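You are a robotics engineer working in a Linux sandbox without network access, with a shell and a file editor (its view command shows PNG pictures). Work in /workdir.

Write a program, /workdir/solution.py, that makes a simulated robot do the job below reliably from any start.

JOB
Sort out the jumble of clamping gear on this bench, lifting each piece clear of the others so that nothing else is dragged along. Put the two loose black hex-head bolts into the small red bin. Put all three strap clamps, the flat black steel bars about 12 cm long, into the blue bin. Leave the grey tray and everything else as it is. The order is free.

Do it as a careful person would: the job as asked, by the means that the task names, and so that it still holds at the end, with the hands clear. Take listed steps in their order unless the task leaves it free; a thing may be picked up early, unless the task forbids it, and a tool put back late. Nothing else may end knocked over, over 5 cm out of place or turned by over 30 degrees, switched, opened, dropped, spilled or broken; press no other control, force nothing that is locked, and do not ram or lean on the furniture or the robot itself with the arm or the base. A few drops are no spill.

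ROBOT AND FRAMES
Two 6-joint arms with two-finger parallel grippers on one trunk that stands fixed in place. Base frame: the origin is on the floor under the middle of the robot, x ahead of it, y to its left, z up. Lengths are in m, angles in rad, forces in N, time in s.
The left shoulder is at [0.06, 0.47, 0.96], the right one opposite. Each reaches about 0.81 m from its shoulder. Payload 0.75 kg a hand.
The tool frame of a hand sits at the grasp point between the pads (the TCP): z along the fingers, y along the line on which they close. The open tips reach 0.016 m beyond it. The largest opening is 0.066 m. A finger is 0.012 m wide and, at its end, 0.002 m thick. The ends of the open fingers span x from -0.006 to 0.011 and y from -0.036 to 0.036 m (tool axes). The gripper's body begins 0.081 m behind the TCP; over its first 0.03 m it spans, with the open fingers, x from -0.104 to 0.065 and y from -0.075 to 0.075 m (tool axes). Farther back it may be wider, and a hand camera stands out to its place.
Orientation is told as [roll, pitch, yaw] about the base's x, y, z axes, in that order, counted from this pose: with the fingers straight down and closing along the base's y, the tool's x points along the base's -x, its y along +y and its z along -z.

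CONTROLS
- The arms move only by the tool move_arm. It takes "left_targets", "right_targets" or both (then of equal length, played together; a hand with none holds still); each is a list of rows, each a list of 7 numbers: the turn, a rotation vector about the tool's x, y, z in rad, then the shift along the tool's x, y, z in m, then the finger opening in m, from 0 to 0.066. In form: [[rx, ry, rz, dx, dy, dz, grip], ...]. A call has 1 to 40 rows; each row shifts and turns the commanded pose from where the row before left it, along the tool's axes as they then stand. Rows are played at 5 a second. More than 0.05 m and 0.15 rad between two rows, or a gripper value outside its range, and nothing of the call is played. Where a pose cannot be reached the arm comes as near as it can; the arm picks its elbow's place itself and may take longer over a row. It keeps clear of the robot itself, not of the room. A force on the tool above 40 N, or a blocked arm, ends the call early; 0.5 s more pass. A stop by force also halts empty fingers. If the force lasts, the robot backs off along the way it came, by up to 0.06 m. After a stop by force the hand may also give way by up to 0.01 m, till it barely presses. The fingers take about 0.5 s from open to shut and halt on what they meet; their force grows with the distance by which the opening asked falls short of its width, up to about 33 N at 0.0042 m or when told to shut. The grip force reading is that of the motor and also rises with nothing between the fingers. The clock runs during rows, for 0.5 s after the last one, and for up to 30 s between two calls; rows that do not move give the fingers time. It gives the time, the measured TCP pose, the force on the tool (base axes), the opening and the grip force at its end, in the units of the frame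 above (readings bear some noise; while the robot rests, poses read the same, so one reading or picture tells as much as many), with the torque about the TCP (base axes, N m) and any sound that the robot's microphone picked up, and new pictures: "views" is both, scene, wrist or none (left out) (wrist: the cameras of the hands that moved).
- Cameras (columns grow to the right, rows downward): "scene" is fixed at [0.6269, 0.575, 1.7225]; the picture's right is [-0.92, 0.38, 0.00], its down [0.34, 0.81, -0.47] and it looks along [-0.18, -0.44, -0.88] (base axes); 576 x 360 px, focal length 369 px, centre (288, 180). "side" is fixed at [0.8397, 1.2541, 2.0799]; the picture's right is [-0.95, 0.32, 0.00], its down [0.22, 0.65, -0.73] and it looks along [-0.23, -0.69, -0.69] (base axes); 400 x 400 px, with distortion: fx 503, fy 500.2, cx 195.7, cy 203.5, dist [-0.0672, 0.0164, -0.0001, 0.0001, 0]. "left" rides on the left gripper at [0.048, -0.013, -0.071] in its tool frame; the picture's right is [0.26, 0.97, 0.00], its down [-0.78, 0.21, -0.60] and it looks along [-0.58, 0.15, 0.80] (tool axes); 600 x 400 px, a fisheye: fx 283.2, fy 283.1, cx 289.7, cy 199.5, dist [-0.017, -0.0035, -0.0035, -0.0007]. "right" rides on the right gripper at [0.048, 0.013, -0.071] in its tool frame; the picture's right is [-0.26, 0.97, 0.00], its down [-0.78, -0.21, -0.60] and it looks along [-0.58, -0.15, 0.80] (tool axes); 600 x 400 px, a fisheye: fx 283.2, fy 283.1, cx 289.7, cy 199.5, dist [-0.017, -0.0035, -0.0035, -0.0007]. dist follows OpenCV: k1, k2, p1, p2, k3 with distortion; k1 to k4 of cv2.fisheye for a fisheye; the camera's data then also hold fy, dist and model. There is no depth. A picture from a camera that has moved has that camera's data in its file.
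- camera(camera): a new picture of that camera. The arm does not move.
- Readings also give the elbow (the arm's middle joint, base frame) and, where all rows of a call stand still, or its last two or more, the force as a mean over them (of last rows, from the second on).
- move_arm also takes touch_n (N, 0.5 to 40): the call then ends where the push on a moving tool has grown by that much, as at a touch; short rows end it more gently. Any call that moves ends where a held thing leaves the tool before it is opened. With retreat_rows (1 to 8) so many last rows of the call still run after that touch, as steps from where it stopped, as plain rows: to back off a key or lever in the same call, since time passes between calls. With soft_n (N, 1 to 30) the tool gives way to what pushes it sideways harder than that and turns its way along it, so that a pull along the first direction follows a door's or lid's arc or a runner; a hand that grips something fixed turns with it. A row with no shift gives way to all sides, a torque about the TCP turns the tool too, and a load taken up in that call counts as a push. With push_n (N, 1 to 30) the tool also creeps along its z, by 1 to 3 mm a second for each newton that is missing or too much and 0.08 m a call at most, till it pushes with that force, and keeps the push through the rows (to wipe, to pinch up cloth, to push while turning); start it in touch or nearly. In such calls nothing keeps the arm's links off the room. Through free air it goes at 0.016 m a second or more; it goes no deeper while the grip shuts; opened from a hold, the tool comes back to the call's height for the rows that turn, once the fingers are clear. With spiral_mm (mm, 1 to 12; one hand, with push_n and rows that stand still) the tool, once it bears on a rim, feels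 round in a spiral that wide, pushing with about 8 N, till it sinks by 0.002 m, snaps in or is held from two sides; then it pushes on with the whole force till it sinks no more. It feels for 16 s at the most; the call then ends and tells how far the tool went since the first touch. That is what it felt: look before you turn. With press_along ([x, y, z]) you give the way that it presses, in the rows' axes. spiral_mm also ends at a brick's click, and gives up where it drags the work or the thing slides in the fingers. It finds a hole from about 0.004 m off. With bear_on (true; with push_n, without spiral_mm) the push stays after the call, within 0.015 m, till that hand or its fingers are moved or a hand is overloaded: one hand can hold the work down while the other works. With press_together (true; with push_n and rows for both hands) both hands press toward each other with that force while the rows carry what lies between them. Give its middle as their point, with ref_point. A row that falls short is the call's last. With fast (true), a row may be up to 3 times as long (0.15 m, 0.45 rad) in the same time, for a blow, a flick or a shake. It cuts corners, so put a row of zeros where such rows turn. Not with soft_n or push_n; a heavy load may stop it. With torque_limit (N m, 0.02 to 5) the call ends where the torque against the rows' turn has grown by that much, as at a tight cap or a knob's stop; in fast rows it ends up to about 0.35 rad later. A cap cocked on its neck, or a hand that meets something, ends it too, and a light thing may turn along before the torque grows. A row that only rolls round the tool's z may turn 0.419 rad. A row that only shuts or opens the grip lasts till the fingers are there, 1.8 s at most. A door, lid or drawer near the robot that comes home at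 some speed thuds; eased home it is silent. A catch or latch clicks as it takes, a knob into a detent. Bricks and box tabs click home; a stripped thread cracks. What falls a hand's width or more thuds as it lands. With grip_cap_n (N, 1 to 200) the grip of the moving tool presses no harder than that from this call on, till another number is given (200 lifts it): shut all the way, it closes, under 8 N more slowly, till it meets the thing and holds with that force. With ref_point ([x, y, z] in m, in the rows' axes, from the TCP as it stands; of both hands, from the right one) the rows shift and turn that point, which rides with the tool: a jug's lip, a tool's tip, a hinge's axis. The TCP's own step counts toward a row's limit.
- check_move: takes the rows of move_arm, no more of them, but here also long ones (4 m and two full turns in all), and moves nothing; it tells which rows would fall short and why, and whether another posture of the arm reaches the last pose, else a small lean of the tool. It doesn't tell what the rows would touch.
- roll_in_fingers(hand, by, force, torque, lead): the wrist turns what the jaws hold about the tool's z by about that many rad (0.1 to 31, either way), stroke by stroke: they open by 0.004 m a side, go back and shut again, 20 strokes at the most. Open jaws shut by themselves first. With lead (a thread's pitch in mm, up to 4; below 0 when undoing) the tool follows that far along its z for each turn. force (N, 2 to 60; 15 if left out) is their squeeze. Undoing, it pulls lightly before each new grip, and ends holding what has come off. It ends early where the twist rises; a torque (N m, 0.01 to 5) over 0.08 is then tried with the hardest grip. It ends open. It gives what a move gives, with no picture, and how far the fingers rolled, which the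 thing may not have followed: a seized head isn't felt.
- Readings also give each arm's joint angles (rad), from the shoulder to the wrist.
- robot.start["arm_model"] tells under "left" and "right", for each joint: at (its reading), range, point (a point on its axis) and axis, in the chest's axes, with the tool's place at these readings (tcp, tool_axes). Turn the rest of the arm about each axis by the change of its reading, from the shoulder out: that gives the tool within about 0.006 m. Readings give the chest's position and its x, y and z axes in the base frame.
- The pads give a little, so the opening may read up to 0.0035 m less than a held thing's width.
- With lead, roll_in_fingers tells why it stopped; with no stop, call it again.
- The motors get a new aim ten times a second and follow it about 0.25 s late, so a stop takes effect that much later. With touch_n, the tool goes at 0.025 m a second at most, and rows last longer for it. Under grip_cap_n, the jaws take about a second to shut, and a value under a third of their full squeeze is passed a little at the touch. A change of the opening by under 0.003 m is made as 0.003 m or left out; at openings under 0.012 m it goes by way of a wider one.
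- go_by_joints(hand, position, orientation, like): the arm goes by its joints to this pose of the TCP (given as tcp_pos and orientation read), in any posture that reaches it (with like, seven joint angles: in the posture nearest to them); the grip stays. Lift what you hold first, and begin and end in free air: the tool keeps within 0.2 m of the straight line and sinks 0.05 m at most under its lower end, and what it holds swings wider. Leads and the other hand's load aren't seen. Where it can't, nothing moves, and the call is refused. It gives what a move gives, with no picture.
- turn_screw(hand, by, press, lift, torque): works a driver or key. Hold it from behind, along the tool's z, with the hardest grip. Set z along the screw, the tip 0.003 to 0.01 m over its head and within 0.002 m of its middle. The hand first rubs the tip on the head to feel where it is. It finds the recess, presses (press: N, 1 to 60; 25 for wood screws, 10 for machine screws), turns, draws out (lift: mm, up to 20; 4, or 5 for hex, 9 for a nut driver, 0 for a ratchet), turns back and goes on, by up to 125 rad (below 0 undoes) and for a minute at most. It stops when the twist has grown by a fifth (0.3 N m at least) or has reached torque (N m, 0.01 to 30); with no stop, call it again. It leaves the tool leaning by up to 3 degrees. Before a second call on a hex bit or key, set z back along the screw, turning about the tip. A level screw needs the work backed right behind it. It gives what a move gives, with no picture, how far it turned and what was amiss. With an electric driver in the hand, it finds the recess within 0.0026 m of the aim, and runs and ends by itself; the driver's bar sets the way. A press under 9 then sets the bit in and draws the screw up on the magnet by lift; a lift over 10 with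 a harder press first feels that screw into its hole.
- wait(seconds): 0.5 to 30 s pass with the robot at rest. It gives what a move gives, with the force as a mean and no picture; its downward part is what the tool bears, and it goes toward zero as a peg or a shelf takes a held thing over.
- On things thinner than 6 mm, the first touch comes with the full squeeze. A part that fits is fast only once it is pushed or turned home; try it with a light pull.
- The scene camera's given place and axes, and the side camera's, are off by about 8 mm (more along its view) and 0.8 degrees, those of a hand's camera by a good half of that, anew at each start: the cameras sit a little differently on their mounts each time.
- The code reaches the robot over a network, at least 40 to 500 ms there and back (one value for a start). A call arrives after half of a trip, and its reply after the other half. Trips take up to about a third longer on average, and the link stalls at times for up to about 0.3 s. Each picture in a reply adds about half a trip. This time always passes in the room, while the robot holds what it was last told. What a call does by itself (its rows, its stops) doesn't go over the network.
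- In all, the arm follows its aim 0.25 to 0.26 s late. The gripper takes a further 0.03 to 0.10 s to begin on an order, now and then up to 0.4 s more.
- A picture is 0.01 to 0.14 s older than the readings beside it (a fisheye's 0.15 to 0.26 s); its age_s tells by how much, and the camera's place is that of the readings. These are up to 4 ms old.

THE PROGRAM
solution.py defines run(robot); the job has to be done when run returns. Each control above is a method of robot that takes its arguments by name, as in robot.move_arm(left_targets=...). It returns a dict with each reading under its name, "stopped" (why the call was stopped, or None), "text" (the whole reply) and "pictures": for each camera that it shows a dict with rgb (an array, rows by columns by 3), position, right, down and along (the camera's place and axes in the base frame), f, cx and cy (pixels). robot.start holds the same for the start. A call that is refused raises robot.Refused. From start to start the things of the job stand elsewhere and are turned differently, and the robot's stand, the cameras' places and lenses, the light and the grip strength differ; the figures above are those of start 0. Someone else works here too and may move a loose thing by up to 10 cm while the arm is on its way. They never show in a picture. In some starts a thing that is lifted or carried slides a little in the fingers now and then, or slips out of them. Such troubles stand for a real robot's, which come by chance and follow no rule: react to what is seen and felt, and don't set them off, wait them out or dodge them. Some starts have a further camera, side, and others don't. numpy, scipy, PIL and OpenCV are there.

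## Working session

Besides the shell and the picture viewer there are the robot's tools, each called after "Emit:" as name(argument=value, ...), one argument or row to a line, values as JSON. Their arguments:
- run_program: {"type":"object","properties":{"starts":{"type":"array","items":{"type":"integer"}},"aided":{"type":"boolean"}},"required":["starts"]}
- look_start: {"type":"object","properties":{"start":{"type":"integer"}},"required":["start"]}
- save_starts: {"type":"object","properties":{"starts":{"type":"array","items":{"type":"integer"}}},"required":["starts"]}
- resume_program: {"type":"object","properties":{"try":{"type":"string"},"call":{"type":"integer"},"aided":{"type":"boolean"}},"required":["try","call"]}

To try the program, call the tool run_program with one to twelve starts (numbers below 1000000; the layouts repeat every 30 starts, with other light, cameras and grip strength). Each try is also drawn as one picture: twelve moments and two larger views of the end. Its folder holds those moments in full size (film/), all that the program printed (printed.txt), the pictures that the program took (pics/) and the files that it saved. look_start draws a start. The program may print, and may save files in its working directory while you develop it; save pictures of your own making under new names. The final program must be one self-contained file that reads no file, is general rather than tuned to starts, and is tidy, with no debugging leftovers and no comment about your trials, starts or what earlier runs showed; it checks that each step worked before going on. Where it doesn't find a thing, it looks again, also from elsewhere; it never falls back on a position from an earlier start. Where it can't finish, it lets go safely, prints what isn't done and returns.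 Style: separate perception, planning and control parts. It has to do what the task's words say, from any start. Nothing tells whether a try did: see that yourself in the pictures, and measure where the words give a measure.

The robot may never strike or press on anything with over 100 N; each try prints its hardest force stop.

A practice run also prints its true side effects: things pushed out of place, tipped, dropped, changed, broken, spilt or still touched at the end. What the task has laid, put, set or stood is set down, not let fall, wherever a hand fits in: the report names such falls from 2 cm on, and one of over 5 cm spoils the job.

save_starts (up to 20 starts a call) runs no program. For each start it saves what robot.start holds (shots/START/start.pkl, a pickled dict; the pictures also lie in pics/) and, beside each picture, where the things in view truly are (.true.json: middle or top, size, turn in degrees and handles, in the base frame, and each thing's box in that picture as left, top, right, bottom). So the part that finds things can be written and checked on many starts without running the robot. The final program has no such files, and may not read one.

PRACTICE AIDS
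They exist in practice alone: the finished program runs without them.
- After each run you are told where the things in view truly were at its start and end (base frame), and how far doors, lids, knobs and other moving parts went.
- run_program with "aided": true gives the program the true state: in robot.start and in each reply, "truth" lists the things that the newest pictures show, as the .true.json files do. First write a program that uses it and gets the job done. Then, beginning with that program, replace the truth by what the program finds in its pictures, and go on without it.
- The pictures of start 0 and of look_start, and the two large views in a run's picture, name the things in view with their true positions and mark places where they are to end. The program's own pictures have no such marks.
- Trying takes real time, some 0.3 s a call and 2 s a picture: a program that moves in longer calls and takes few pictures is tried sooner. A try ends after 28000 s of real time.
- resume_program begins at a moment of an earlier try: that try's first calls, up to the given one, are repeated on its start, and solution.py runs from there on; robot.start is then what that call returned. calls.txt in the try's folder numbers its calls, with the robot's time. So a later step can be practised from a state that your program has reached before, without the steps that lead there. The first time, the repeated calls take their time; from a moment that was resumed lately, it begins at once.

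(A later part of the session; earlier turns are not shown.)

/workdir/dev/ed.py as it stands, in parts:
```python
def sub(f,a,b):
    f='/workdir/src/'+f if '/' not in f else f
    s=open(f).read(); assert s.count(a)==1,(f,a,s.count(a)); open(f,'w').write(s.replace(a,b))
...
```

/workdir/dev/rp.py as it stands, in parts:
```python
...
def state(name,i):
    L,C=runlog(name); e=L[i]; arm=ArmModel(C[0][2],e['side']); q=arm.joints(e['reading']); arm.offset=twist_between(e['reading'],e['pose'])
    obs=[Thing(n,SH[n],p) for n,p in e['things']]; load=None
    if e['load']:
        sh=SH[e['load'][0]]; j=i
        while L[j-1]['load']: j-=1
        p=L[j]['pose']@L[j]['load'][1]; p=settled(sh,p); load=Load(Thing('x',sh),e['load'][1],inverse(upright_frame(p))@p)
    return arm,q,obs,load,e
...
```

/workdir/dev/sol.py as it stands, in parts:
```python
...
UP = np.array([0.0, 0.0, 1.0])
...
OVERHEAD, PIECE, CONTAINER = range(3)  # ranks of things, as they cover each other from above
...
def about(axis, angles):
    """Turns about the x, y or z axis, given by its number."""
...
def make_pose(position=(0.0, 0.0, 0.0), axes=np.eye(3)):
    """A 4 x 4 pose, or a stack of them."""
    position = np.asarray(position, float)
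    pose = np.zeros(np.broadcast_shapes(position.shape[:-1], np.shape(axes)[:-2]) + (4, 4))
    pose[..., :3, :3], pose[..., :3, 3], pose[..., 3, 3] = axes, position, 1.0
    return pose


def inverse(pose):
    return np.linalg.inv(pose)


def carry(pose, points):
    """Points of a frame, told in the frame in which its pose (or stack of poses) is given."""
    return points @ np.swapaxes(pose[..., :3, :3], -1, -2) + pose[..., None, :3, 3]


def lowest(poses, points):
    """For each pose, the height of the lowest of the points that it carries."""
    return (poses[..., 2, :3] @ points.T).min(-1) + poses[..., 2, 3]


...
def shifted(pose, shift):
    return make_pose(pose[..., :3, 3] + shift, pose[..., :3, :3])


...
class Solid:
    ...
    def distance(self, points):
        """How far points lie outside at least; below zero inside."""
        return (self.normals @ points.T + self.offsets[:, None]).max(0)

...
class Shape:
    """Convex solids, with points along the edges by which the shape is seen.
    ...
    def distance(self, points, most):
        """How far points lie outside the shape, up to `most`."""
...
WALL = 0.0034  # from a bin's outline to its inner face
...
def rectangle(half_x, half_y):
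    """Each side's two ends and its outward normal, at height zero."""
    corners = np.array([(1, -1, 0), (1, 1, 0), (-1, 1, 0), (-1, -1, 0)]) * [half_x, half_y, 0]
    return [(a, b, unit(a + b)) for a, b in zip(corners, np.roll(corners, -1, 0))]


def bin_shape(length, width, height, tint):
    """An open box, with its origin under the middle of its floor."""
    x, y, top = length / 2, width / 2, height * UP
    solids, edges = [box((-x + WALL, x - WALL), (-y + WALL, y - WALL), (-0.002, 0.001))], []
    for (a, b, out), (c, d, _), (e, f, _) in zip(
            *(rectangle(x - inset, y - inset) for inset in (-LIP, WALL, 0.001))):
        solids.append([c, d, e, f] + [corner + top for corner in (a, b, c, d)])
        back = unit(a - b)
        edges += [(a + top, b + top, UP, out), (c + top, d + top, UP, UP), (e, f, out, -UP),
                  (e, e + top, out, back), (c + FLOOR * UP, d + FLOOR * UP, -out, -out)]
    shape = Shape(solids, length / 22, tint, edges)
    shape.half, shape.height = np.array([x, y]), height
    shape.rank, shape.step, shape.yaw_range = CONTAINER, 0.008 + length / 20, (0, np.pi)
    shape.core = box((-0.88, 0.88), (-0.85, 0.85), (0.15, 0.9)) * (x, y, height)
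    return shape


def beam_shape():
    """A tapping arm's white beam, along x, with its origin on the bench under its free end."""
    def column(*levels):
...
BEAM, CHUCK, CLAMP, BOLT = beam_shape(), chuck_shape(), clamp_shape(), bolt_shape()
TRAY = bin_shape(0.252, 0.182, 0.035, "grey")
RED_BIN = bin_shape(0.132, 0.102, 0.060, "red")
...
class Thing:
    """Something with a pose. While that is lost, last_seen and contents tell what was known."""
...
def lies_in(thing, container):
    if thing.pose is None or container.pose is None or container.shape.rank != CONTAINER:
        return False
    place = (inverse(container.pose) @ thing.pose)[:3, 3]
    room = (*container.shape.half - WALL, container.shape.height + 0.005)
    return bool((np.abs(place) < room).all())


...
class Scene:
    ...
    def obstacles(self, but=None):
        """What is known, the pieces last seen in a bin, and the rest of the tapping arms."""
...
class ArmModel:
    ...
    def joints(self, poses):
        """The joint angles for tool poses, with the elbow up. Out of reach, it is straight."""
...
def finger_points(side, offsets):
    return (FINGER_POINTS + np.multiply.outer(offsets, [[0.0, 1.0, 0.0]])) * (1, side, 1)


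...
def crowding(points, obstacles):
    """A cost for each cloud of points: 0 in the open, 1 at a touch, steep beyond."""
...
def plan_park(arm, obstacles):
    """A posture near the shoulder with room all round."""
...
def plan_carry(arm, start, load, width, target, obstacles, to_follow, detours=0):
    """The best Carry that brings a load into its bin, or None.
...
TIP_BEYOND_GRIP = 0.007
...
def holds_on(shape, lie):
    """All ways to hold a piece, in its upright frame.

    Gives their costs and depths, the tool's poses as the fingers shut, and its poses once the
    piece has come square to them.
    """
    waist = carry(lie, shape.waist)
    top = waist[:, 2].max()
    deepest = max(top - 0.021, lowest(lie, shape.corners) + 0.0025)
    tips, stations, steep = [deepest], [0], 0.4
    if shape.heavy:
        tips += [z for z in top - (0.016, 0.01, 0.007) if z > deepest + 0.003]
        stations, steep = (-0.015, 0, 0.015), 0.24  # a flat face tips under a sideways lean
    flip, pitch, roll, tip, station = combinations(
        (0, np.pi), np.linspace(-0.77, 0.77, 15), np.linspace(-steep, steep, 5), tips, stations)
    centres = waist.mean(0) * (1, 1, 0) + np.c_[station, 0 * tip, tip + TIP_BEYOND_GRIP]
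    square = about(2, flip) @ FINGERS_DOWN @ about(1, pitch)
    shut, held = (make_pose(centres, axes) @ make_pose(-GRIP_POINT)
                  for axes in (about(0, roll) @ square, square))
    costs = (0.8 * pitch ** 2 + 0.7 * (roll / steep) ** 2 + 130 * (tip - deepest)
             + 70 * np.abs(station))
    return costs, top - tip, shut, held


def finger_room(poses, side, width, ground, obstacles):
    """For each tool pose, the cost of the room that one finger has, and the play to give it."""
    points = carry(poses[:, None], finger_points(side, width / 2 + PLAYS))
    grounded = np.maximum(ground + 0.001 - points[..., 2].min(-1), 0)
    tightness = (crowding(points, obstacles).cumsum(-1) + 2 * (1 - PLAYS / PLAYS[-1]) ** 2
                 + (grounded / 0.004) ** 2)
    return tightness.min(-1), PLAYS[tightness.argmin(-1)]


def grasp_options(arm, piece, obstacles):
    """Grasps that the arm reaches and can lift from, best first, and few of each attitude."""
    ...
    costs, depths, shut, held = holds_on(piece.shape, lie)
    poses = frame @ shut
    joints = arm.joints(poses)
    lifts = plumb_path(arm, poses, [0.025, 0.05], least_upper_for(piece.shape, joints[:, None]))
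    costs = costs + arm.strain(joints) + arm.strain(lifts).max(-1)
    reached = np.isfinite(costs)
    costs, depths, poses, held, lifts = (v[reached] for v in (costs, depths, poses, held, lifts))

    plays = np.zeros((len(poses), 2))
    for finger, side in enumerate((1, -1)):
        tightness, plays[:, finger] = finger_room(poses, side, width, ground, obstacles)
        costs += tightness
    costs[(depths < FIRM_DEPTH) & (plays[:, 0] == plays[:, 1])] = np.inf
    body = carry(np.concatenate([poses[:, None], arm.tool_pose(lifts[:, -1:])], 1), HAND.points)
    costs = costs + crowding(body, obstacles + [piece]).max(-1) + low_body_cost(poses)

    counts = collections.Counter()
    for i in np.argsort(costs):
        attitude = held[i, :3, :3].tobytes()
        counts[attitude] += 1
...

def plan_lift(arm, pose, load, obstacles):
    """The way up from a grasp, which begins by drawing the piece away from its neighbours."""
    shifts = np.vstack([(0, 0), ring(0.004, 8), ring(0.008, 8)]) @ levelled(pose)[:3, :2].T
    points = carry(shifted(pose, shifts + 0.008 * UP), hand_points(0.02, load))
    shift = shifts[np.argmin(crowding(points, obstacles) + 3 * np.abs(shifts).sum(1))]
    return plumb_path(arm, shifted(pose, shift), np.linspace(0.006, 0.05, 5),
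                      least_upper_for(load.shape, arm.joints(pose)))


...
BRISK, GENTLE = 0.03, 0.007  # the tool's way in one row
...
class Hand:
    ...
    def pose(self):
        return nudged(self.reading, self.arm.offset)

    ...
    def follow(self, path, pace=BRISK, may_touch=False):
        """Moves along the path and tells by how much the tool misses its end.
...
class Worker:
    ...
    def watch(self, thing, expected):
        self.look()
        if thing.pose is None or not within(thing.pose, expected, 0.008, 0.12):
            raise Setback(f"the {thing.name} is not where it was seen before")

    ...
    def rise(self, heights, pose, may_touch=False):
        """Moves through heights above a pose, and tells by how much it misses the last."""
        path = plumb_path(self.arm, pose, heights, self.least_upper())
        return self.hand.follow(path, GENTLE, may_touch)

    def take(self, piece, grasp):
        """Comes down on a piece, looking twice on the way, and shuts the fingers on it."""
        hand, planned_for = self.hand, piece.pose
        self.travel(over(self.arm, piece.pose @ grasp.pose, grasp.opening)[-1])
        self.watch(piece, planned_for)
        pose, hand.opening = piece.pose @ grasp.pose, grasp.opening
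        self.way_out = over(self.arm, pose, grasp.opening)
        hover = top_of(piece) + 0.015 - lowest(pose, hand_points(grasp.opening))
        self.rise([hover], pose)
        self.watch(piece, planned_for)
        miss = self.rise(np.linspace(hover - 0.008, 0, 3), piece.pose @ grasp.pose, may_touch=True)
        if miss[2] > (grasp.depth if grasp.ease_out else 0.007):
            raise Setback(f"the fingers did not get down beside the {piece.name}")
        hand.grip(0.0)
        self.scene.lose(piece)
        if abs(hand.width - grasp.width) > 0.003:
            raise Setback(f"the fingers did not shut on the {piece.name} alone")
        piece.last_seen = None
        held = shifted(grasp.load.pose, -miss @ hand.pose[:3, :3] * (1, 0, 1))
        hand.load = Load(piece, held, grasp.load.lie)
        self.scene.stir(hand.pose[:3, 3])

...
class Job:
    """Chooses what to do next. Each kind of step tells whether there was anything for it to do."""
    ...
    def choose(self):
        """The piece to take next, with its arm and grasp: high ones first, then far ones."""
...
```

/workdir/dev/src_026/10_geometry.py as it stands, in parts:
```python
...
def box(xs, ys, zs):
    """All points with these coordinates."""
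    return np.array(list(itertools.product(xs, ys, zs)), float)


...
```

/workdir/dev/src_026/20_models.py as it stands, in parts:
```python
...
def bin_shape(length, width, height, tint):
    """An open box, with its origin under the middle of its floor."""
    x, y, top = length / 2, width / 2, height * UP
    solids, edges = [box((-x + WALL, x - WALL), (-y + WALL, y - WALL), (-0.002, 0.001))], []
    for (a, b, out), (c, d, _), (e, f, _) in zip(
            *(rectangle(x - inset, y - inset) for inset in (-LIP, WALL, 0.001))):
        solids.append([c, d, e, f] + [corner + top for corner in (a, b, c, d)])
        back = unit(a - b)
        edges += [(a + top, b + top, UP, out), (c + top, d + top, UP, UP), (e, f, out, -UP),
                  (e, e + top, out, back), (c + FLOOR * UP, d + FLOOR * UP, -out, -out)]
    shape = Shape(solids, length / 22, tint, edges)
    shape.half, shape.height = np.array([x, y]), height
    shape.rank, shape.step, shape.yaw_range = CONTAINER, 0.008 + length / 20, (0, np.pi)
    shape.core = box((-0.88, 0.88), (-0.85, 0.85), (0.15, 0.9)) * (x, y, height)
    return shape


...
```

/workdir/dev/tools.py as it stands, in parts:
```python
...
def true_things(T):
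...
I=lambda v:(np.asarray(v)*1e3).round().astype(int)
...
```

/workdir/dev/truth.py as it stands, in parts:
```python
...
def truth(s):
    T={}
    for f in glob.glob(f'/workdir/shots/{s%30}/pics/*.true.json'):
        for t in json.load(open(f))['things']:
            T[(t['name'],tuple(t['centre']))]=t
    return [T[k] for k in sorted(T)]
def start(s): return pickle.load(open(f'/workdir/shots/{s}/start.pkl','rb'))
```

```bash
cd /workdir && cat dev/rp.py && cat src/60_arm.py && sed -n 95,170p src/10_geometry.py
```

```text
"""replay plan_carry from a logged look: rp.py run look [to_follow]"""
from tools import *
def state(name,i):
    L,C=runlog(name); e=L[i]; arm=ArmModel(C[0][2],e['side']); q=arm.joints(e['reading']); arm.offset=twist_between(e['reading'],e['pose'])
    obs=[Thing(n,SH[n],p) for n,p in e['things']]; load=None
    if e['load']:
        sh=SH[e['load'][0]]; j=i
        while L[j-1]['load']: j-=1
        p=L[j]['pose']@L[j]['load'][1]; p=settled(sh,p); load=Load(Thing('x',sh),e['load'][1],inverse(upright_frame(p))@p)
    return arm,q,obs,load,e
if __name__=='__main__':
    arm,q,obs,load,e=state(sys.argv[1],int(sys.argv[2])); B=next(t for t in obs if t.shape is (BLUE_BIN if load.shape.heavy else RED_BIN))
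    print(q.round(2),I(load.pose[:3,3]),I(obs[0].pose[:3,3]),I(B.pose[:3,3]))
    c,l,w=place_options(arm,q,load,e['width'],B,obs,int(sys.argv[3]),BENCH_TOP+FLOOR); pts=hand_points(e['width']+RELEASE_PLAY/2,load)
    for i in np.argsort(c+l)[:6]:
        p=arm.tool_pose(w[i,-1])@load.pose
        print('%.1f+%.1f'%(c[i],l[i]),I(p[:3,3]),p[:2,0].round(1),w[i,0].round(2),[round(float(crowding(arm.swept(w[i],pts),[t]).max()),1) for t in obs],'route %.1f'%plan_route(arm,q,w[i,0],e['width'],obs,load)[0])
# --------------------------------------------------------------------------------------
# Planning: what an arm reaches
# --------------------------------------------------------------------------------------

SWIVEL, UPPER, ELBOW = range(3)
STRETCHED = 0.8  # elbow bend under which the joints' friction reads as a large force
EASY_ELBOW = 0.55  # a load is carried with that much bend, where the hand can make up for it
FOREARM_POINTS = box((-0.02, 0.02), (-0.033, 0.033), np.linspace(0.06, 0.26, 9))
ELBOW_POINTS = np.array([(x - 0.05, y, 0.02) for x, y in ring(0.062, 16)])


class ArmModel:
    """Joints in order: swivel, upper arm, elbow, forearm roll, wrist bend, tool roll.

    Upper arm and elbow lower the tool as they grow. offset is the twist that leads from
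    the tool's pose by the joints to its true pose.
    """

    def __init__(self, start, side):
        model = start["arm_model"][side]
        shoulder, elbow, wrist = np.array(model["point"])[[1, 3, 5]]
        self.shoulder, self.offset = shoulder + start["chest position"], np.zeros(6)
        self.upper, self.fore, self.hand = (
            np.linalg.norm(v) for v in (elbow - shoulder, wrist - elbow, model["tcp"] - wrist))
        ahead = np.cross(model["axis"][1], UP)
        crank = np.arctan2((elbow - shoulder) @ ahead, (elbow - shoulder) @ UP) - model["at"][1]
        self.limits = np.delete(np.array(model["range"]), 2, axis=0)
        self.limits[UPPER] = 0.2, self.limits[UPPER, 1] + crank  # chucks hang behind the shoulders
        self.limits[ELBOW] = 0.27, self.limits[ELBOW, 1] - crank  # a straight elbow locks
        self.limits[4, 0] = 0.2  # a straight wrist would make both rolls swing

    def joints(self, poses):
        """The joint angles for tool poses, with the elbow up. Out of reach, it is straight."""
        poses = nudged(poses, -self.offset)
        wrist = poses[..., :3, 3] - self.hand * poses[..., :3, 2] - self.shoulder
        x, y, z = np.moveaxis(wrist, -1, 0)
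        excess = (wrist ** 2).sum(-1) - self.upper ** 2 - self.fore ** 2
        elbow = angle_of(excess / (2 * self.upper * self.fore))
        upper = (np.arctan2(np.hypot(x, y), z)
                 - np.arctan2(self.fore * np.sin(elbow), self.upper + self.fore * np.cos(elbow)))
        return self.with_wrist(np.arctan2(y, x), upper, elbow, poses[..., :3, :3])

    @staticmethod
    def with_wrist(swivel, upper, elbow, axes):
        """The three given joint angles, followed by the three that give the tool these axes."""
        r = about(1, -upper - elbow) @ about(2, -swivel) @ axes
        return np.stack([swivel, upper, elbow, np.arctan2(r[..., 1, 2], r[..., 0, 2]),
                         angle_of(r[..., 2, 2]), np.arctan2(r[..., 2, 1], -r[..., 2, 0])], -1)

    @staticmethod
    def tool_axes(joints):
        swivel, upper, elbow, roll, bend, twist = np.moveaxis(joints, -1, 0)
        return (about(2, swivel) @ about(1, upper + elbow)
                @ about(2, roll) @ about(1, bend) @ about(2, twist))

    def wrist_place(self, swivel, upper, elbow):
        """Where the wrist is, seen from the shoulder."""
        links = self.upper * about(1, upper) + self.fore * about(1, upper + elbow)
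        return (about(2, swivel) @ links)[..., 2]

    def tool_pose(self, joints):
        axes = self.tool_axes(joints)
        wrist = self.shoulder + self.wrist_place(*np.moveaxis(joints, -1, 0)[:3])
        return nudged(make_pose(wrist + self.hand * axes[..., 2], axes), self.offset)

    def swept(self, joints, points):
        """Where points of the tool's frame, the forearm and the elbow are in some postures."""
        swivel, upper, elbow = np.moveaxis(joints, -1, 0)[:3]
        upper_arm, forearm = about(2, swivel) @ about(1, np.array([upper, upper + elbow]))
        place = self.shoulder + self.upper * upper_arm[..., 2]
        return np.concatenate([carry(self.tool_pose(joints), points),
                               carry(make_pose(place, forearm), FOREARM_POINTS),
                               carry(make_pose(place, upper_arm), ELBOW_POINTS)], -2)

    def leeway(self, joints):
        """The angle that is left to the nearest end of a joint's range."""
        return np.minimum(joints - self.limits[:, 0], self.limits[:, 1] - joints).min(-1)

    def strain(self, joints):
        """A cost for postures near the ends of the arm's reach; infinite beyond them."""
        leeway = self.leeway(joints)
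        stretch = np.maximum((STRETCHED + 0.05, 0.5) - joints[..., ELBOW, None], 0) ** 2 @ (3, 70)
        return np.where(leeway > 0, np.maximum(1 - leeway / 0.2, 0) ** 2 + stretch, np.inf)

    def hand_in_plane(self, joints):
        """From the wrist to the tool in the arm's plane, as a complex number: up, and outward."""
        axes = about(2, -joints[..., SWIVEL]) @ self.tool_axes(joints)
        return self.hand * (axes[..., 2, 2] + 1j * axes[..., 0, 2])

    def leaning(self, joints, upper, elbow, lean):
        """A posture with another upper arm and elbow, and the hand turned in the arm's plane."""
        swivel = joints[..., SWIVEL]
        axes = about(2, swivel) @ about(1, lean) @ about(2, -swivel) @ self.tool_axes(joints)
        return self.with_wrist(swivel, upper, elbow, axes)

    def with_upper_arm(self, joints, least):
        """The same tool position with the upper arm's angle kept above least; the hand leans."""
        upper, elbow, hand = joints[..., UPPER], joints[..., ELBOW], self.hand_in_plane(joints)
        held = np.maximum(upper, least)
        span = (self.upper * (np.exp(1j * upper) - np.exp(1j * held))
                + self.fore * np.exp(1j * (upper + elbow)) + hand)
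        cosine = (self.fore ** 2 + abs(span) ** 2 - abs(hand) ** 2) / (2 * self.fore * abs(span))
        slope = np.angle(span) % (2 * np.pi) - angle_of(cosine)
        lean = np.angle((span - self.fore * np.exp(1j * slope)) / hand)
        leaning = self.leaning(joints, held, slope - held, lean)
        return np.where((held > upper)[..., None], leaning, joints)

    def with_elbow(self, joints, least):
        """The same tool position with the elbow's bend kept above least; the hand swings aside."""
        swivel, upper, elbow = np.moveaxis(joints, -1, 0)[:3]
        bent, axes = np.maximum(elbow, least), self.tool_axes(joints)
        tool = self.wrist_place(swivel, upper, elbow) + self.hand * axes[..., 2]
        x, y, z = np.moveaxis(tool, -1, 0)
        reach, _, height = np.moveaxis(self.wrist_place(0.0, upper, bent), -1, 0)
        cosine = ((reach ** 2 + x ** 2 + y ** 2 + (z - height) ** 2 - self.hand ** 2)
                  / (2 * reach * np.hypot(x, y)))
        bearing = np.arctan2(y, x)
        swivel = bearing + np.copysign(angle_of(cosine), swivel - bearing)
        swing = np.cross(axes[..., 2], unit(tool - self.wrist_place(swivel, upper, bent)))
        swing = unit(swing) * np.arcsin(np.linalg.norm(swing, axis=-1, keepdims=True).clip(0, 1))
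        return self.with_wrist(swivel, upper, bent, turn(swing) @ axes)

    def raised(self, joints, heights):
        """The tool lifted by the elbow. Where that would come too straight, the hand leans out."""
        upper, elbow, hand = joints[..., UPPER], joints[..., ELBOW], self.hand_in_plane(joints)
        wanted = np.cos(upper + elbow) + heights / self.fore
        slope = np.maximum(angle_of(wanted), upper + np.minimum(elbow, EASY_ELBOW))
        rest = (wanted - np.cos(slope)) * self.fore
        lean = angle_of((hand.real + rest) / abs(hand)) - np.angle(hand) % (2 * np.pi)
        return self.leaning(joints, upper, slope - upper, lean * (rest > 1e-6))

    def stepped(self, path):
        """A path on which a stretched arm moves its upper arm and elbow in turn, rising first.

        Moved against each other there, their friction would add up to a stop on force.
        """
        steps = np.diff(path, axis=0)
        opposed = ((steps[:, UPPER] * steps[:, ELBOW] < -1e-6)
                   & (np.minimum(path[1:, ELBOW], path[:-1, ELBOW]) < STRETCHED))
        parts, first = [path[:1]], 0
        while first < len(steps):
            last = first + 1
            while (opposed[first] and last < len(steps) and opposed[last]
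                   and abs(path[last + 1, ELBOW] - path[first, ELBOW]) < 0.17):
                last += 1
            if opposed[first]:
                middle = (path[first] + path[last]) / 2
                top = np.minimum(path[first], path[last])
                axes = self.tool_axes(middle)
                parts.append([self.with_wrist(middle[SWIVEL], top[UPPER], top[ELBOW], axes)])
            parts.append(path[last:last + 1])
            first = last
        return np.concatenate(parts)


class Solid:
    """A convex body."""

    def __init__(self, corners):
        self.corners = np.asarray(corners, float)
        self.hull = ConvexHull(self.corners)
        planes = np.unique(self.hull.equations.round(6), axis=0)
        self.normals, self.offsets = planes[:, :3], planes[:, 3]

    def distance(self, points):
        """How far points lie outside at least; below zero inside."""
        return (self.normals @ points.T + self.offsets[:, None]).max(0)

    def hides(self, eye, points, grown=0.0):
        """Whether the body lies between the eye and each of the points."""
        height = self.normals @ eye + self.offsets - grown
        slope = (points - eye) @ self.normals.T
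        cross = -height / np.where(np.abs(slope) < 1e-9, 1e-9, slope)
        enter = np.where(slope <= -1e-9, cross, 0.0).max(-1)
        leave = np.where(slope > -1e-9, cross, 1.0).min(-1)
        return np.maximum(enter, 0.0) < np.minimum(leave, 1.0)

    def edges(self):
        """Each edge's two ends and the normals of its two faces."""
        hull = self.hull
        for i, others in enumerate(hull.neighbors):
            for k, j in enumerate(others):
                n, m = hull.equations[i, :3], hull.equations[j, :3]
                if j > i and n @ m < 0.9999:
                    a, b = self.corners[np.delete(hull.simplices[i], k)]
                    yield a, b, n, m


class Shape:
    """Convex solids, with points along the edges by which the shape is seen.

    An edge with the same normal for both faces is a line drawn on that face.
    tint names the measure of colour that is higher on the shape than around it, if any is.
    core holds points well inside its outline, and lies the attitudes in which it can rest.
    A search tries places that lie a step apart, with turns within yaw_range.
    A hand has to stay out of the shape's bulk, and likes to keep its margin from it.
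    """

    def __init__(self, solids, spacing, tint=None, edges=None):
        self.solids, self.tint = [Solid(s) for s in solids], tint
        if edges is None:
            edges = [edge for solid in self.solids for edge in solid.edges()]
        rows = []
        for a, b, n, m in edges:
            a, b = np.asarray(a, float), np.asarray(b, float)
            if np.cross(n, m) @ (b - a) < 0:
                n, m = m, n
            count = max(1, round(np.linalg.norm(b - a) / spacing))
            rows += [[a + (b - a) * (i + 0.5) / count, unit(b - a), n, m] for i in range(count)]
        self.points, self.tangents, *self.faces = np.array(rows, float).transpose(1, 0, 2)
        likeness = (self.faces[0] * self.faces[1]).sum(1)
        self.sharp = (likeness < 0.4) | (likeness > 0.9999)
        self.lengthwise = np.abs(self.tangents[:, 0]) > 0.8
        self.corners = np.vstack([solid.corners for solid in self.solids] or [self.points])
        self.low, self.high = self.corners.min(0), self.corners.max(0)
        self.ends = np.array([self.low, self.high]) * (1, 0, 0)
        self.envelope, self.radius = Solid(self.corners), np.abs(self.corners[:, 0]).max()
        self.polarity, self.play = np.ones(len(self.points)), 0.0005
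        self.bulk, self.margin = self, 0.008
        self.lies, self.core = np.eye(4)[None], self.corners
        self.rank, self.step, self.yaw_range = OVERHEAD, 0.03, (0, 2 * np.pi)

    def distance(self, points, most):
        """How far points lie outside the shape, up to `most`."""
        near = np.abs(points - (self.low + self.high) / 2) < (self.high - self.low) / 2 + most
        near = near[..., 0] & near[..., 1] & near[..., 2]
        distances, close = np.full(near.shape, most), points[near]
        distances[near] = np.min([solid.distance(close) for solid in self.solids], 0, initial=most)
        return distances
```

```bash
cd /workdir/dev && export OMP_NUM_THREADS=1 && cat > w2.py <<'E'
from rp import *
import sol
arm,q,obs,load,e=state('026_start117',31)
tray=next(t for t in obs if t.shape is TRAY); red=next(t for t in obs if t.shape is RED_BIN)
piece=next(t for t in obs if t.shape is BOLT and lies_in(t,tray)); obs.remove(piece)
def interference(pose,opening):
    pts=carry(inverse(tray.pose)@pose,np.vstack([finger_points(s,opening/2) for s in (1,-1)])); pts=pts[pts[:,2]<.036]
    return (np.abs(pts[:,:2])-TRAY.half+WALL).max()
for n,g in enumerate(grasp_options(arm,piece,obs)):
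    p=piece.pose@g.pose
    lifted=plan_lift(arm,p,g.load,obs)[-1]; pl=plan_carry(arm,lifted,g.load,g.width,red,obs,0) if n<14 else None
    print('%.1f'%g.cost,I([g.opening,g.depth]),p[2,:2].round(2),'z',p[:3,2].round(2),'q',arm.joints(p).round(2),'interf',I(interference(p,g.opening)),pl and round(pl.cost,1))
    if n>24: break
E
python3 w2.py
```

```text
6.7 [23 14] [-0.03 -0.  ] z [-0.03 -0.01 -1.  ] q [ 0.82  0.9   1.22 -0.05  1.07 -2.52] interf 12 3.4
6.8 [27 14] [-0.08  0.2 ] z [ 0.04  0.21 -0.98] q [0.77 0.8  1.41 0.09 0.78 0.46] interf 23 2.9
7.0 [27 14] [0.03 0.2 ] z [-0.07  0.19 -0.98] q [0.75 0.86 1.3  0.15 0.93 0.41] interf 22 3.3
7.3 [27 14] [-0.03 -0.2 ] z [-0.07  0.19 -0.98] q [ 0.75  0.84  1.33  0.16  0.92 -2.73] interf 19 2.5
7.4 [27 14] [-0.19  0.2 ] z [ 0.14  0.23 -0.96] q [0.8  0.76 1.51 0.01 0.63 0.56] interf 25 2.7
7.4 [27 14] [ 0.28 -0.39] z [ 0.21  0.43 -0.88] q [ 0.75  0.7   1.71  0.42  0.32 -2.98] interf 43 2.7
7.5 [27 14] [ 0.08 -0.2 ] z [ 0.04  0.21 -0.98] q [ 0.78  0.79  1.43  0.09  0.76 -2.67] interf 22 2.4
7.5 [25 14] [ 0.4 -0. ] z [ 0.39  0.08 -0.92] q [ 0.94  0.75  1.59 -0.6   0.59 -1.98] interf 20 3.1
7.6 [27 14] [ 0.19 -0.2 ] z [ 0.14  0.23 -0.96] q [ 0.81  0.75  1.53  0.    0.61 -2.58] interf 25 2.6
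7.7 [27 14] [ 0.29 -0.2 ] z [ 0.25  0.25 -0.94] q [ 0.84  0.72  1.62 -0.15  0.47 -2.41] interf 28 2.4
7.9 [23 14] [-0.02  0.39] z [ 0.04 -0.39 -0.92] q [ 0.94  1.1   0.9  -0.33  1.48 -2.3 ] interf 0 5.3
7.9 [27 14] [-0.29  0.2 ] z [ 0.25  0.25 -0.94] q [ 0.83  0.73  1.59 -0.14  0.48  0.71] interf 28 2.9
8.0 [23 14] [ 0.03 -0.2 ] z [ 0.01 -0.2  -0.98] q [ 0.88  1.    1.04 -0.21  1.27  0.75] interf 8 3.1
8.0 [23 14] [ 0.08 -0.  ] z [ 0.08  0.02 -1.  ] q [ 0.85  0.85  1.32 -0.14  0.93 -2.45] interf 12 2.4
8.0 [23 14] [0.03 0.  ] z [-0.03 -0.01 -1.  ] q [ 0.82  0.91  1.19 -0.05  1.08  0.61] interf 14 None
8.2 [27 14] [ 0.3 -0. ] z [ 0.29  0.06 -0.96] q [ 0.91  0.78  1.5  -0.4   0.69 -2.19] interf 18 None
8.2 [27 14] [ 0.39 -0.2 ] z [ 0.35  0.26 -0.9 ] q [ 0.87  0.7   1.69 -0.43  0.35 -2.12] interf 31 None
8.3 [23 14] [-0.08  0.  ] z [ 0.08  0.02 -1.  ] q [ 0.84  0.86  1.3  -0.14  0.94  0.69] interf 14 None
8.4 [27 14] [-0.18  0.39] z [ 0.1   0.42 -0.9 ] q [0.72 0.73 1.6  0.42 0.5  0.14] interf 38 None
8.4 [23 14] [ 0.5 -0. ] z [ 0.49  0.1  -0.87] q [ 0.97  0.74  1.66 -0.87  0.53 -1.7 ] interf 23 None
8.5 [27 14] [ 0.08 -0.39] z [-0.01  0.4  -0.92] q [ 0.7   0.76  1.53  0.43  0.65 -3.02] interf 33 None
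8.7 [25 14] [ 0.19 -0.  ] z [ 0.19  0.04 -0.98] q [ 0.88  0.81  1.42 -0.25  0.8  -2.34] interf 15 None
8.7 [27 14] [ 0.18 -0.39] z [ 0.1   0.42 -0.9 ] q [ 0.72  0.72  1.62  0.43  0.49 -3.  ] interf 36 None
8.8 [23 14] [-0.08 -0.2 ] z [ 0.12 -0.18 -0.98] q [ 0.91  0.95  1.16 -0.29  1.15  0.82] interf 8 None
9.0 [27 14] [ 0.49 -0.2 ] z [ 0.45  0.27 -0.85] q [ 0.9   0.7   1.76 -0.92  0.28 -1.61] interf 37 None
9.0 [23 14] [-0.3  0. ] z [ 0.29  0.06 -0.96] q [ 0.9   0.78  1.49 -0.39  0.7   0.94] interf 19 None
```

```bash
cd /workdir && export OMP_NUM_THREADS=1
PYTHONPATH=dev python3 - <<'E'
from ed import *
sub('20_models.py','''    solids, edges = [box((-x + WALL, x - WALL), (-y + WALL, y - WALL), (-0.002, 0.001))], []
''','''    floor = box((-x + WALL, x - WALL), (-y + WALL, y - WALL), (-0.002, 0.001))
    walls, thick_walls, edges = [], [], []
''') if 0 else None
import inspect,ed; print(inspect.getsource(ed))
E
sed -n 1,94p src/10_geometry.py; cat dev/fake.py dev/f3.sh
```

```text
def sub(f,a,b):
    f='/workdir/src/'+f if '/' not in f else f
    s=open(f).read(); assert s.count(a)==1,(f,a,s.count(a)); open(f,'w').write(s.replace(a,b))
def between(f,a,b,new):
    f='/workdir/src/'+f if '/' not in f else f
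    s=open(f).read(); i=s.index(a); j=len(s) if b is None else s.index(b,i); open(f,'w').write(s[:i]+new+s[j:])

# --------------------------------------------------------------------------------------
# Geometry
# --------------------------------------------------------------------------------------

UP = np.array([0.0, 0.0, 1.0])
FINGERS_DOWN = np.diag([-1.0, 1.0, -1.0])
OVERHEAD, PIECE, CONTAINER = range(3)  # ranks of things, as they cover each other from above


def unit(v):
    return v / (np.linalg.norm(v, axis=-1, keepdims=True) + 1e-12)


def angle_of(cosine):
    return np.arccos(np.clip(cosine, -1, 1))


def turn(vectors):
    """The matrices of rotation vectors."""
    vectors = np.asarray(vectors, float)
    return Rotation.from_rotvec(vectors.reshape(-1, 3)).as_matrix().reshape(vectors.shape + (3,))


def about(axis, angles):
    """Turns about the x, y or z axis, given by its number."""
    axes, i, j = np.zeros(np.shape(angles) + (3, 3)), (axis + 1) % 3, (axis + 2) % 3
    axes[..., axis, axis] = 1.0
    axes[..., i, i] = axes[..., j, j] = np.cos(angles)
    axes[..., j, i], axes[..., i, j] = np.sin(angles), -np.sin(angles)
    return axes


def turn_vector(matrix):
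    return Rotation.from_matrix(matrix).as_rotvec()


def make_pose(position=(0.0, 0.0, 0.0), axes=np.eye(3)):
    """A 4 x 4 pose, or a stack of them."""
    position = np.asarray(position, float)
    pose = np.zeros(np.broadcast_shapes(position.shape[:-1], np.shape(axes)[:-2]) + (4, 4))
    pose[..., :3, :3], pose[..., :3, 3], pose[..., 3, 3] = axes, position, 1.0
    return pose


def inverse(pose):
    return np.linalg.inv(pose)


def carry(pose, points):
    """Points of a frame, told in the frame in which its pose (or stack of poses) is given."""
    return points @ np.swapaxes(pose[..., :3, :3], -1, -2) + pose[..., None, :3, 3]


def lowest(poses, points):
    """For each pose, the height of the lowest of the points that it carries."""
    return (poses[..., 2, :3] @ points.T).min(-1) + poses[..., 2, 3]


def nudged(pose, twist):
    """The pose shifted by twist[:3] and turned about its own origin by twist[3:]."""
    twist = np.asarray(twist, float)
    return make_pose(pose[..., :3, 3] + twist[..., :3], turn(twist[..., 3:]) @ pose[..., :3, :3])


def shifted(pose, shift):
    return make_pose(pose[..., :3, 3] + shift, pose[..., :3, :3])


def twist_between(a, b):
    return np.r_[b[:3, 3] - a[:3, 3], turn_vector(b[:3, :3] @ a[:3, :3].T)]


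def gap_between(a, b):
    """Distance and angle from one pose to another."""
    twist = twist_between(a, b)
    return np.linalg.norm(twist[:3]), np.linalg.norm(twist[3:])


def within(a, b, distance, angle):
    return bool(np.less(gap_between(a, b), (distance, angle)).all())


def box(xs, ys, zs):
    """All points with these coordinates."""
    return np.array(list(itertools.product(xs, ys, zs)), float)


def combinations(*values):
    """Every way to choose one of each list of values, as one array for each list."""
    return np.array(list(itertools.product(*values))).T


def bell(values, width):
    return np.exp(-0.5 * (values / width) ** 2)
"""kinematic harness: real Job logic + planners, perfect perception. usage: fake.py mode starts..."""
from tools import *
import sol,time,io,contextlib
PC=sol.plan_carry
class R:
    class Refused(Exception): pass
def simulate(s,change=None,verbose=False):
    r=R(); r.start=start(s); job=Job(r); sc=job.scene; A=true_things(truth(s)); info=dict(beam=1,q3=9,picks=0,bin=1,piece=1,lean=0,tilt=0,cost=[]); 
    if change: info['change']=change(A,np.random.default_rng(s))
    def ff():
        for t in sc.fixtures+sc.pieces:
            a=next(a for a in A if a.shape is t.shape); A.remove(a); t.pose=a.pose
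    sc.find_fixtures=ff
    for w in job.workers:
        def mk(w):
            h=w.hand
            def follow(path,pace=BRISK,may_touch=False):
                if h.load and may_touch and lowest(h.arm.tool_pose(path[-1])@h.load.pose,h.load.shape.corners)<BENCH_TOP+.002: return .005*UP
                p=dense(h.paced(path,pace)); h.joints=p[-1]; h.reading=h.motors.tool_pose(p[-1])
                if not h.load and h.opening>0: h.width=h.opening
                P=h.arm.swept(p,hand_points(h.width,h.load)); g=lambda t:t.shape.bulk.distance(carry(inverse(t.pose),P),.05).min(-1)
                b=np.min([BEAM.distance(carry(inverse(shifted(B,np.r_[d,0])),P),.05).min(-1) for d in [(0,0)] for B in (sc.beam.pose,sc.beam.pose@SECOND_BEAM)],0)
                if b.min()<b[0]-.001: info[h.side]=min(info.get(h.side,1),b.min())
                info['chuck']=min(info.get('chuck',1),*[CHUCK.distance(carry(inverse(sc.beam.pose@c),P),.05).min() for _,c in BESIDE_BEAM[1:]])
                info['q3']=min(info['q3'],p[:,2].min()); info['bin']=min(info['bin'],g(sc.blue_bin).min(),g(sc.red_bin).min())
                for t in sc.pieces:
                    if lies_in(t,job.targets[t]) and h.load: info['piece']=min(info['piece'],g(t).min())
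                if h.load: info['lean']=max(info['lean'],np.arccos((h.arm.tool_pose(p)@h.load.pose@inverse(h.load.lie))[:,2,2].min().clip(-1,1)))
                if verbose: print('  ',h.side,len(p),I(h.pose[:3,3]),I(p[-1]),I(b.min()))
                return np.zeros(3)
            def grip(o): h.opening=o; h.width=o or w.gw
            h.follow,h.grip=follow,grip; w.look=lambda:None; tk=w.take; lg=w.let_go
            def take(p,g):
                if verbose: print('take',I(p.pose[:3,3]),(p.pose@g.pose)[2,:2],I([g.opening,g.depth]))
                w.gw=g.width; info['picks']+=1; info['cost'].append(round(float(g.cost),1)); tk(p,g)
            def let_go(): info['tilt']=max(info['tilt'],np.arccos((h.pose@h.load.pose@inverse(h.load.lie))[2,2].clip(-1,1))); lg()
            w.take,w.let_go=take,let_go
            if change: w.camera.pose=nudged(w.camera.pose,np.random.default_rng(s).normal(size=6)*spread_of(.003,.04))
        mk(w)
    def pc(*a,**k):
        r=PC(*a,**k)
        if job.active.hand.load and (not info['cost'] or not isinstance(info['cost'][-1],str)): info['cost'].append('%.0f'%r[0] if r else '-')
        return r
    sol.plan_carry=pc
    o=io.StringIO(); t0=time.time()
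    with contextlib.redirect_stdout(sys.stdout if verbose else o): job.run()
    print(s,'chuck',I(info['chuck']),'beam %d,%d q3 %.2f bin %d pc %d lean %.2f tilt %.2f'%(1e3*info.get('left',.05),1e3*info.get('right',.05),info['q3'],1e3*info['bin'],1e3*info['piece'],info['lean'],info['tilt']),''.join('>'+c if isinstance(c,str) else ' %.0f'%c for c in info['cost']),info.get('change',''),'%.0fs'%(time.time()-t0),*sorted({l[:42] for l in o.getvalue().splitlines()}),flush=True)
    return job
def mover(shapes):
    def f(A,rng):
        tray=next(a for a in A if a.shape is TRAY); t=rng.choice([a for a in A if a.shape in shapes])
        for _ in range(200):
            d=np.r_[ring(rng.uniform(.03,.1),1,rng.uniform(0,6.3))[0],0]; p=shifted(t.pose,d); c=carry(p,t.shape.corners)-tray.pose[:3,3]
            if c[:,0].min()<-.103 or abs(c[:,1]).max()>.45: continue
            if all(a.shape.distance(carry(inverse(a.pose)@shifted(p,.004*UP),t.shape.points),.01).min()>.002 for a in A if a is not t): break
        else: return 'none'
        t.pose=p; return t.name[:9]+str(I(d[:2]))
    return f
def jitter(A,rng):
    for a in A: a.pose=nudged(a.pose,rng.normal(size=6)*np.array([.003,.003,0,0,0,.012])*(0 if a.shape in (CLAMP,BOLT,TRAY) else 1))
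    return ''
if __name__=='__main__':
    ch={'n':None,'j':jitter,'bin':mover([BLUE_BIN]),'red':mover([RED_BIN]),'piece':mover([CLAMP,BOLT])}[sys.argv[1]]
    for s in map(int,sys.argv[2:]): simulate(s,ch)
#!/bin/bash
# f3.sh mode starts... : harness on two cores
cd /workdir; dev/build.sh dev/sol.py; cd dev; export OMP_NUM_THREADS=1; m=$1; shift
echo "$@" | xargs -n1 -P2 python3 fake.py $m 2>&1 | sort -n -s -k1,1
```

```bash
cd /workdir && export OMP_NUM_THREADS=1 && PYTHONPATH=dev python3 - <<'E'
from ed import *
sub('20_models.py','''    """An open box, with its origin under the middle of its floor."""
''','''    """An open box, with its origin under the middle of its floor.

    from_inside and from_outside are the box with the room on the other side of its walls filled.
    """
''')
sub('20_models.py','''    shape.core = box((-0.88, 0.88), (-0.85, 0.85), (0.15, 0.9)) * (x, y, height)
''','''    shape.core = box((-0.88, 0.88), (-0.85, 0.85), (0.15, 0.9)) * (x, y, height)
    banks = [[corner + end for corner in (c, d, 2 * c, 2 * d) for end in (top, -top)]
             for c, d, _ in rectangle(x - WALL, y - WALL)]
    shape.from_inside = Shape(solids[:1] + banks, 0.1)
    shape.from_outside = Shape([shape.corners], 0.1)
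''')
sub('68_grasp.py','''def finger_room(''','''def as_met(thing, piece):
    """A thing as it is to fingers at a piece: they cannot be on the other side of a thin wall."""
    if thing.shape.rank != CONTAINER:
        return thing
    shape = thing.shape.from_inside if lies_in(piece, thing) else thing.shape.from_outside
    return Thing(thing.name, shape, thing.pose)


def finger_room(''')
sub('68_grasp.py','''    plays = np.zeros((len(poses), 2))
    for finger, side in enumerate((1, -1)):
        tightness, plays[:, finger] = finger_room(poses, side, width, ground, obstacles)
''','''    plays, around = np.zeros((len(poses), 2)), [as_met(thing, piece) for thing in obstacles]
    for finger, side in enumerate((1, -1)):
        tightness, plays[:, finger] = finger_room(poses, side, width, ground, around)
''')
sub('68_grasp.py','''def plan_lift(''','''def way_in(arm, piece, grasp, heights):
    """The postures at heights over a grasp: plumb along flat faces, else as the fingers lean."""
    pose = piece.pose @ grasp.pose
    up = UP if piece.shape.heavy else UP - pose[2, 1] * pose[:3, 1]
    return arm.joints(shifted(pose, np.outer(heights, up / up[2])))


def plan_lift(''')
sub('80_worker.py','''        self.rise([hover], pose)
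        self.watch(piece, planned_for)
        miss = self.rise(np.linspace(hover - 0.008, 0, 3), piece.pose @ grasp.pose, may_touch=True)
''','''        hand.follow(way_in(self.arm, piece, grasp, [hover]), GENTLE)
        self.watch(piece, planned_for)
        way = way_in(self.arm, piece, grasp, np.linspace(hover - 0.008, 0, 3))
        miss = hand.follow(way, GENTLE, may_touch=True)
''')
E
dev/build.sh dev/sol.py; cd dev; python3 w2.py | head -8; cat > w3.py <<'E'
from rp import *
arm,q,obs,load,e=state('026_start117',31)
tray=next(t for t in obs if t.shape is TRAY)
piece=next(t for t in obs if t.shape is BOLT and lies_in(t,tray)); obs.remove(piece)
for n,g in enumerate(grasp_options(arm,piece,obs)):
    p=piece.pose@g.pose; T=as_met(tray,piece)
    for s in (1,-1):
        pts=carry(p,finger_points(s,g.opening/2)); loc=carry(inverse(tray.pose),pts)
        print(n,s,'%.1f'%g.cost,'crowd %.1f'%crowding(pts,[T]),'zmin',I(loc[:,2].min()),'wall',[I(so.distance(loc).min()) for so in T.shape.solids])
    if n>2: break
print(I((inverse(tray.pose)@piece.pose)[:3,3]), I(carry(inverse(tray.pose)@piece.pose,BOLT.corners).min(0)))
E
python3 w3.py
```

```text
7.9 [23 14] [-0.02  0.39] z [ 0.04 -0.39 -0.92] q [ 0.94  1.1   0.9  -0.33  1.48 -2.3 ] interf 0 5.3
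9.4 [23 14] [0.08 0.39] z [ 0.15 -0.37 -0.92] q [ 0.97  1.04  1.02 -0.41  1.36 -2.24] interf 2 3.6
9.6 [23 14] [-0.12  0.39] z [-0.07 -0.4  -0.91] q [ 0.92  1.17  0.76 -0.26  1.61 -2.35] interf 1 4.9
11.2 [23 14] [ 0.02 -0.39] z [ 0.04 -0.39 -0.92] q [ 0.94  1.12  0.86 -0.33  1.49  0.83] interf 2 3.4
11.4 [23 14] [ 0.12 -0.39] z [-0.07 -0.4  -0.91] q [ 0.91  1.19  0.72 -0.27  1.62  0.78] interf 2 6.1
11.6 [23 14] [0.18 0.39] z [ 0.26 -0.34 -0.9 ] q [ 1.    1.    1.13 -0.5   1.25 -2.16] interf 3 2.8
11.9 [23 14] [0.28 0.39] z [ 0.36 -0.32 -0.88] q [ 1.03  0.96  1.23 -0.61  1.15 -2.07] interf 4 2.5
13.0 [23 14] [-0.22  0.39] z [-0.18 -0.41 -0.89] q [ 0.89  1.26  0.6  -0.2   1.75 -2.38] interf 1 7.9
0 1 7.9 crowd 1.8 zmin 9 wall [np.int64(8), np.int64(209), np.int64(54), np.int64(0), np.int64(62)]
0 -1 7.9 crowd 2.3 zmin -2 wall [np.int64(-1), np.int64(144), np.int64(44), np.int64(21), np.int64(71)]
1 1 9.4 crowd 3.1 zmin 9 wall [np.int64(8), np.int64(210), np.int64(48), np.int64(-1), np.int64(69)]
1 -1 9.4 crowd 2.7 zmin -1 wall [np.int64(-1), np.int64(145), np.int64(36), np.int64(21), np.int64(78)]
2 1 9.6 crowd 2.1 zmin 8 wall [np.int64(7), np.int64(207), np.int64(63), np.int64(-1), np.int64(55)]
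2 -1 9.6 crowd 3.1 zmin -2 wall [np.int64(-1), np.int64(143), np.int64(52), np.int64(21), np.int64(64)]
3 1 11.2 crowd 2.1 zmin -1 wall [np.int64(-1), np.int64(143), np.int64(52), np.int64(21), np.int64(65)]
3 -1 11.2 crowd 5.3 zmin 9 wall [np.int64(8), np.int64(206), np.int64(61), np.int64(-2), np.int64(56)]
[-108   -2   14] [-122  -27    3]
```

```bash
cd /workdir && export OMP_NUM_THREADS=1 && PYTHONPATH=dev python3 - <<'E'
from ed import *
sub('68_grasp.py','''    top = waist[:, 2].max()
    deepest = max(top - 0.021, lowest(lie, shape.corners) + 0.0025)
''','''    top, bottom = waist[:, 2].max(), lowest(lie, shape.corners) + 0.0025
    deepest = max(top - 0.021, bottom)
''')
sub('68_grasp.py','''    centres = waist.mean(0) * (1, 1, 0) + np.c_[station, 0 * tip, tip + TIP_BEYOND_GRIP]
''','''    level = np.maximum(tip, bottom + 0.02 * roll ** 2) + TIP_BEYOND_GRIP  # one finger leans lower
    centres = waist.mean(0) * (1, 1, 0) + np.c_[station, 0 * tip, level]
''')
E
dev/build.sh dev/sol.py; cd dev; python3 w2.py | head -4; cat > w4.py <<'E'
"""bolt poses along the tray's walls: is there a grasp, and how far does it cut into the wall"""
from tools import *
import time
class R: 
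    class Refused(Exception): pass
for s in map(int,sys.argv[1:]):
    r=R(); r.start=start(s); job=Job(r); sc=job.scene; A=true_things(truth(s)); rng=np.random.default_rng(s)
    for t in sc.fixtures: t.pose=next(a for a in A if a.shape is t.shape).pose
    tray=sc.tray; b=sc.bolts[0]; out=[]
    for w in job.workers: w.hand.joints=plan_park(w.arm,sc.obstacles())
    for d in [(1,0),(-1,0),(0,1),(0,-1),(1,-1),(-1,-1)]:
        for k in range(2):
            yaw=np.arctan2(tray.pose[1,0],tray.pose[0,0])+np.pi/2*(d[0]==0 or (d[1]!=0 and k))+np.pi*rng.integers(2)+rng.uniform(-.15,.15)
            p=make_pose(tray.pose[:3,3]+[rng.uniform(-.03,.03),rng.uniform(-.07,0),0],about(2,yaw))@BOLT.lies[0]
            for ax in (0,1):
                v=np.eye(3)[ax]*d[ax]*.0005
                while d[ax] and (np.abs(carry(inverse(tray.pose)@shifted(p,v),BOLT.corners)[:,:2])<TRAY.half-WALL+.001).all(): p=shifted(p,v)
            b.pose=p; t0=time.time(); c=job.choose()
            if not c: out.append('%s:NONE'%(d,)); continue
            w,_,g=c; P=p@g.pose
            pts=carry(inverse(tray.pose)@P,np.vstack([finger_points(x,g.opening/2) for x in (1,-1)])); pts=pts[pts[:,2]<.036]
            out.append('%s %.0f/%d'%(w.hand.side[0],g.cost,1e3*(np.abs(pts[:,:2])-TRAY.half+WALL).max()))
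    print(s,I(tray.pose[:2,3]),' | '.join(out),flush=True)
E
echo 0 8 27 5 18 11 | xargs -n1 -P2 python3 w4.py
```

```text
5.1 [23 14] [-0.02  0.39] z [ 0.04 -0.39 -0.92] q [ 0.94  1.1   0.9  -0.33  1.48 -2.3 ] interf 0 5.3
5.8 [23 14] [0.08 0.39] z [ 0.15 -0.37 -0.92] q [ 0.97  1.04  1.02 -0.41  1.36 -2.24] interf 1 3.1
6.2 [23 14] [-0.12  0.39] z [-0.07 -0.4  -0.91] q [ 0.92  1.17  0.76 -0.26  1.61 -2.35] interf 1 4.7
7.7 [23 14] [0.18 0.39] z [ 0.26 -0.34 -0.9 ] q [ 1.    0.99  1.13 -0.5   1.25 -2.16] interf 2 2.7
8 [505 -60] r 5/0 | r 13/5 | r 13/5 | r 10/3 | r 9/2 | r 7/1 | r 7/1 | r 12/4 | (1, -1):NONE | r 7/-1 | r 8/1 | r 12/4
0 [455 -10] r 11/3 | r 6/0 | r 8/1 | r 5/0 | (0, 1):NONE | r 12/3 | r 6/0 | r 9/2 | (1, -1):NONE | r 7/0 | r 9/2 | r 10/2
27 [405 -10] r 5/0 | r 4/0 | r 5/0 | r 11/3 | r 7/1 | r 12/4 | r 4/0 | r 8/2 | r 7/1 | r 15/6 | r 5/0 | r 7/1
5 [305  40] r 5/0 | r 11/3 | r 11/3 | r 10/3 | r 13/4 | r 6/0 | r 11/4 | r 4/-1 | r 12/5 | r 8/1 | r 10/3 | r 5/0
18 [505 -60] r 6/0 | r 14/4 | r 8/1 | r 11/3 | r 14/5 | r 7/1 | r 10/3 | r 5/0 | (1, -1):NONE | r 12/6 | r 5/0 | r 10/3
11 [405 -10] r 9/2 | r 4/0 | r 11/3 | r 8/1 | r 5/0 | r 12/4 | r 7/1 | r 6/1 | r 15/6 | r 5/0 | r 6/0 | r 10/3
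```

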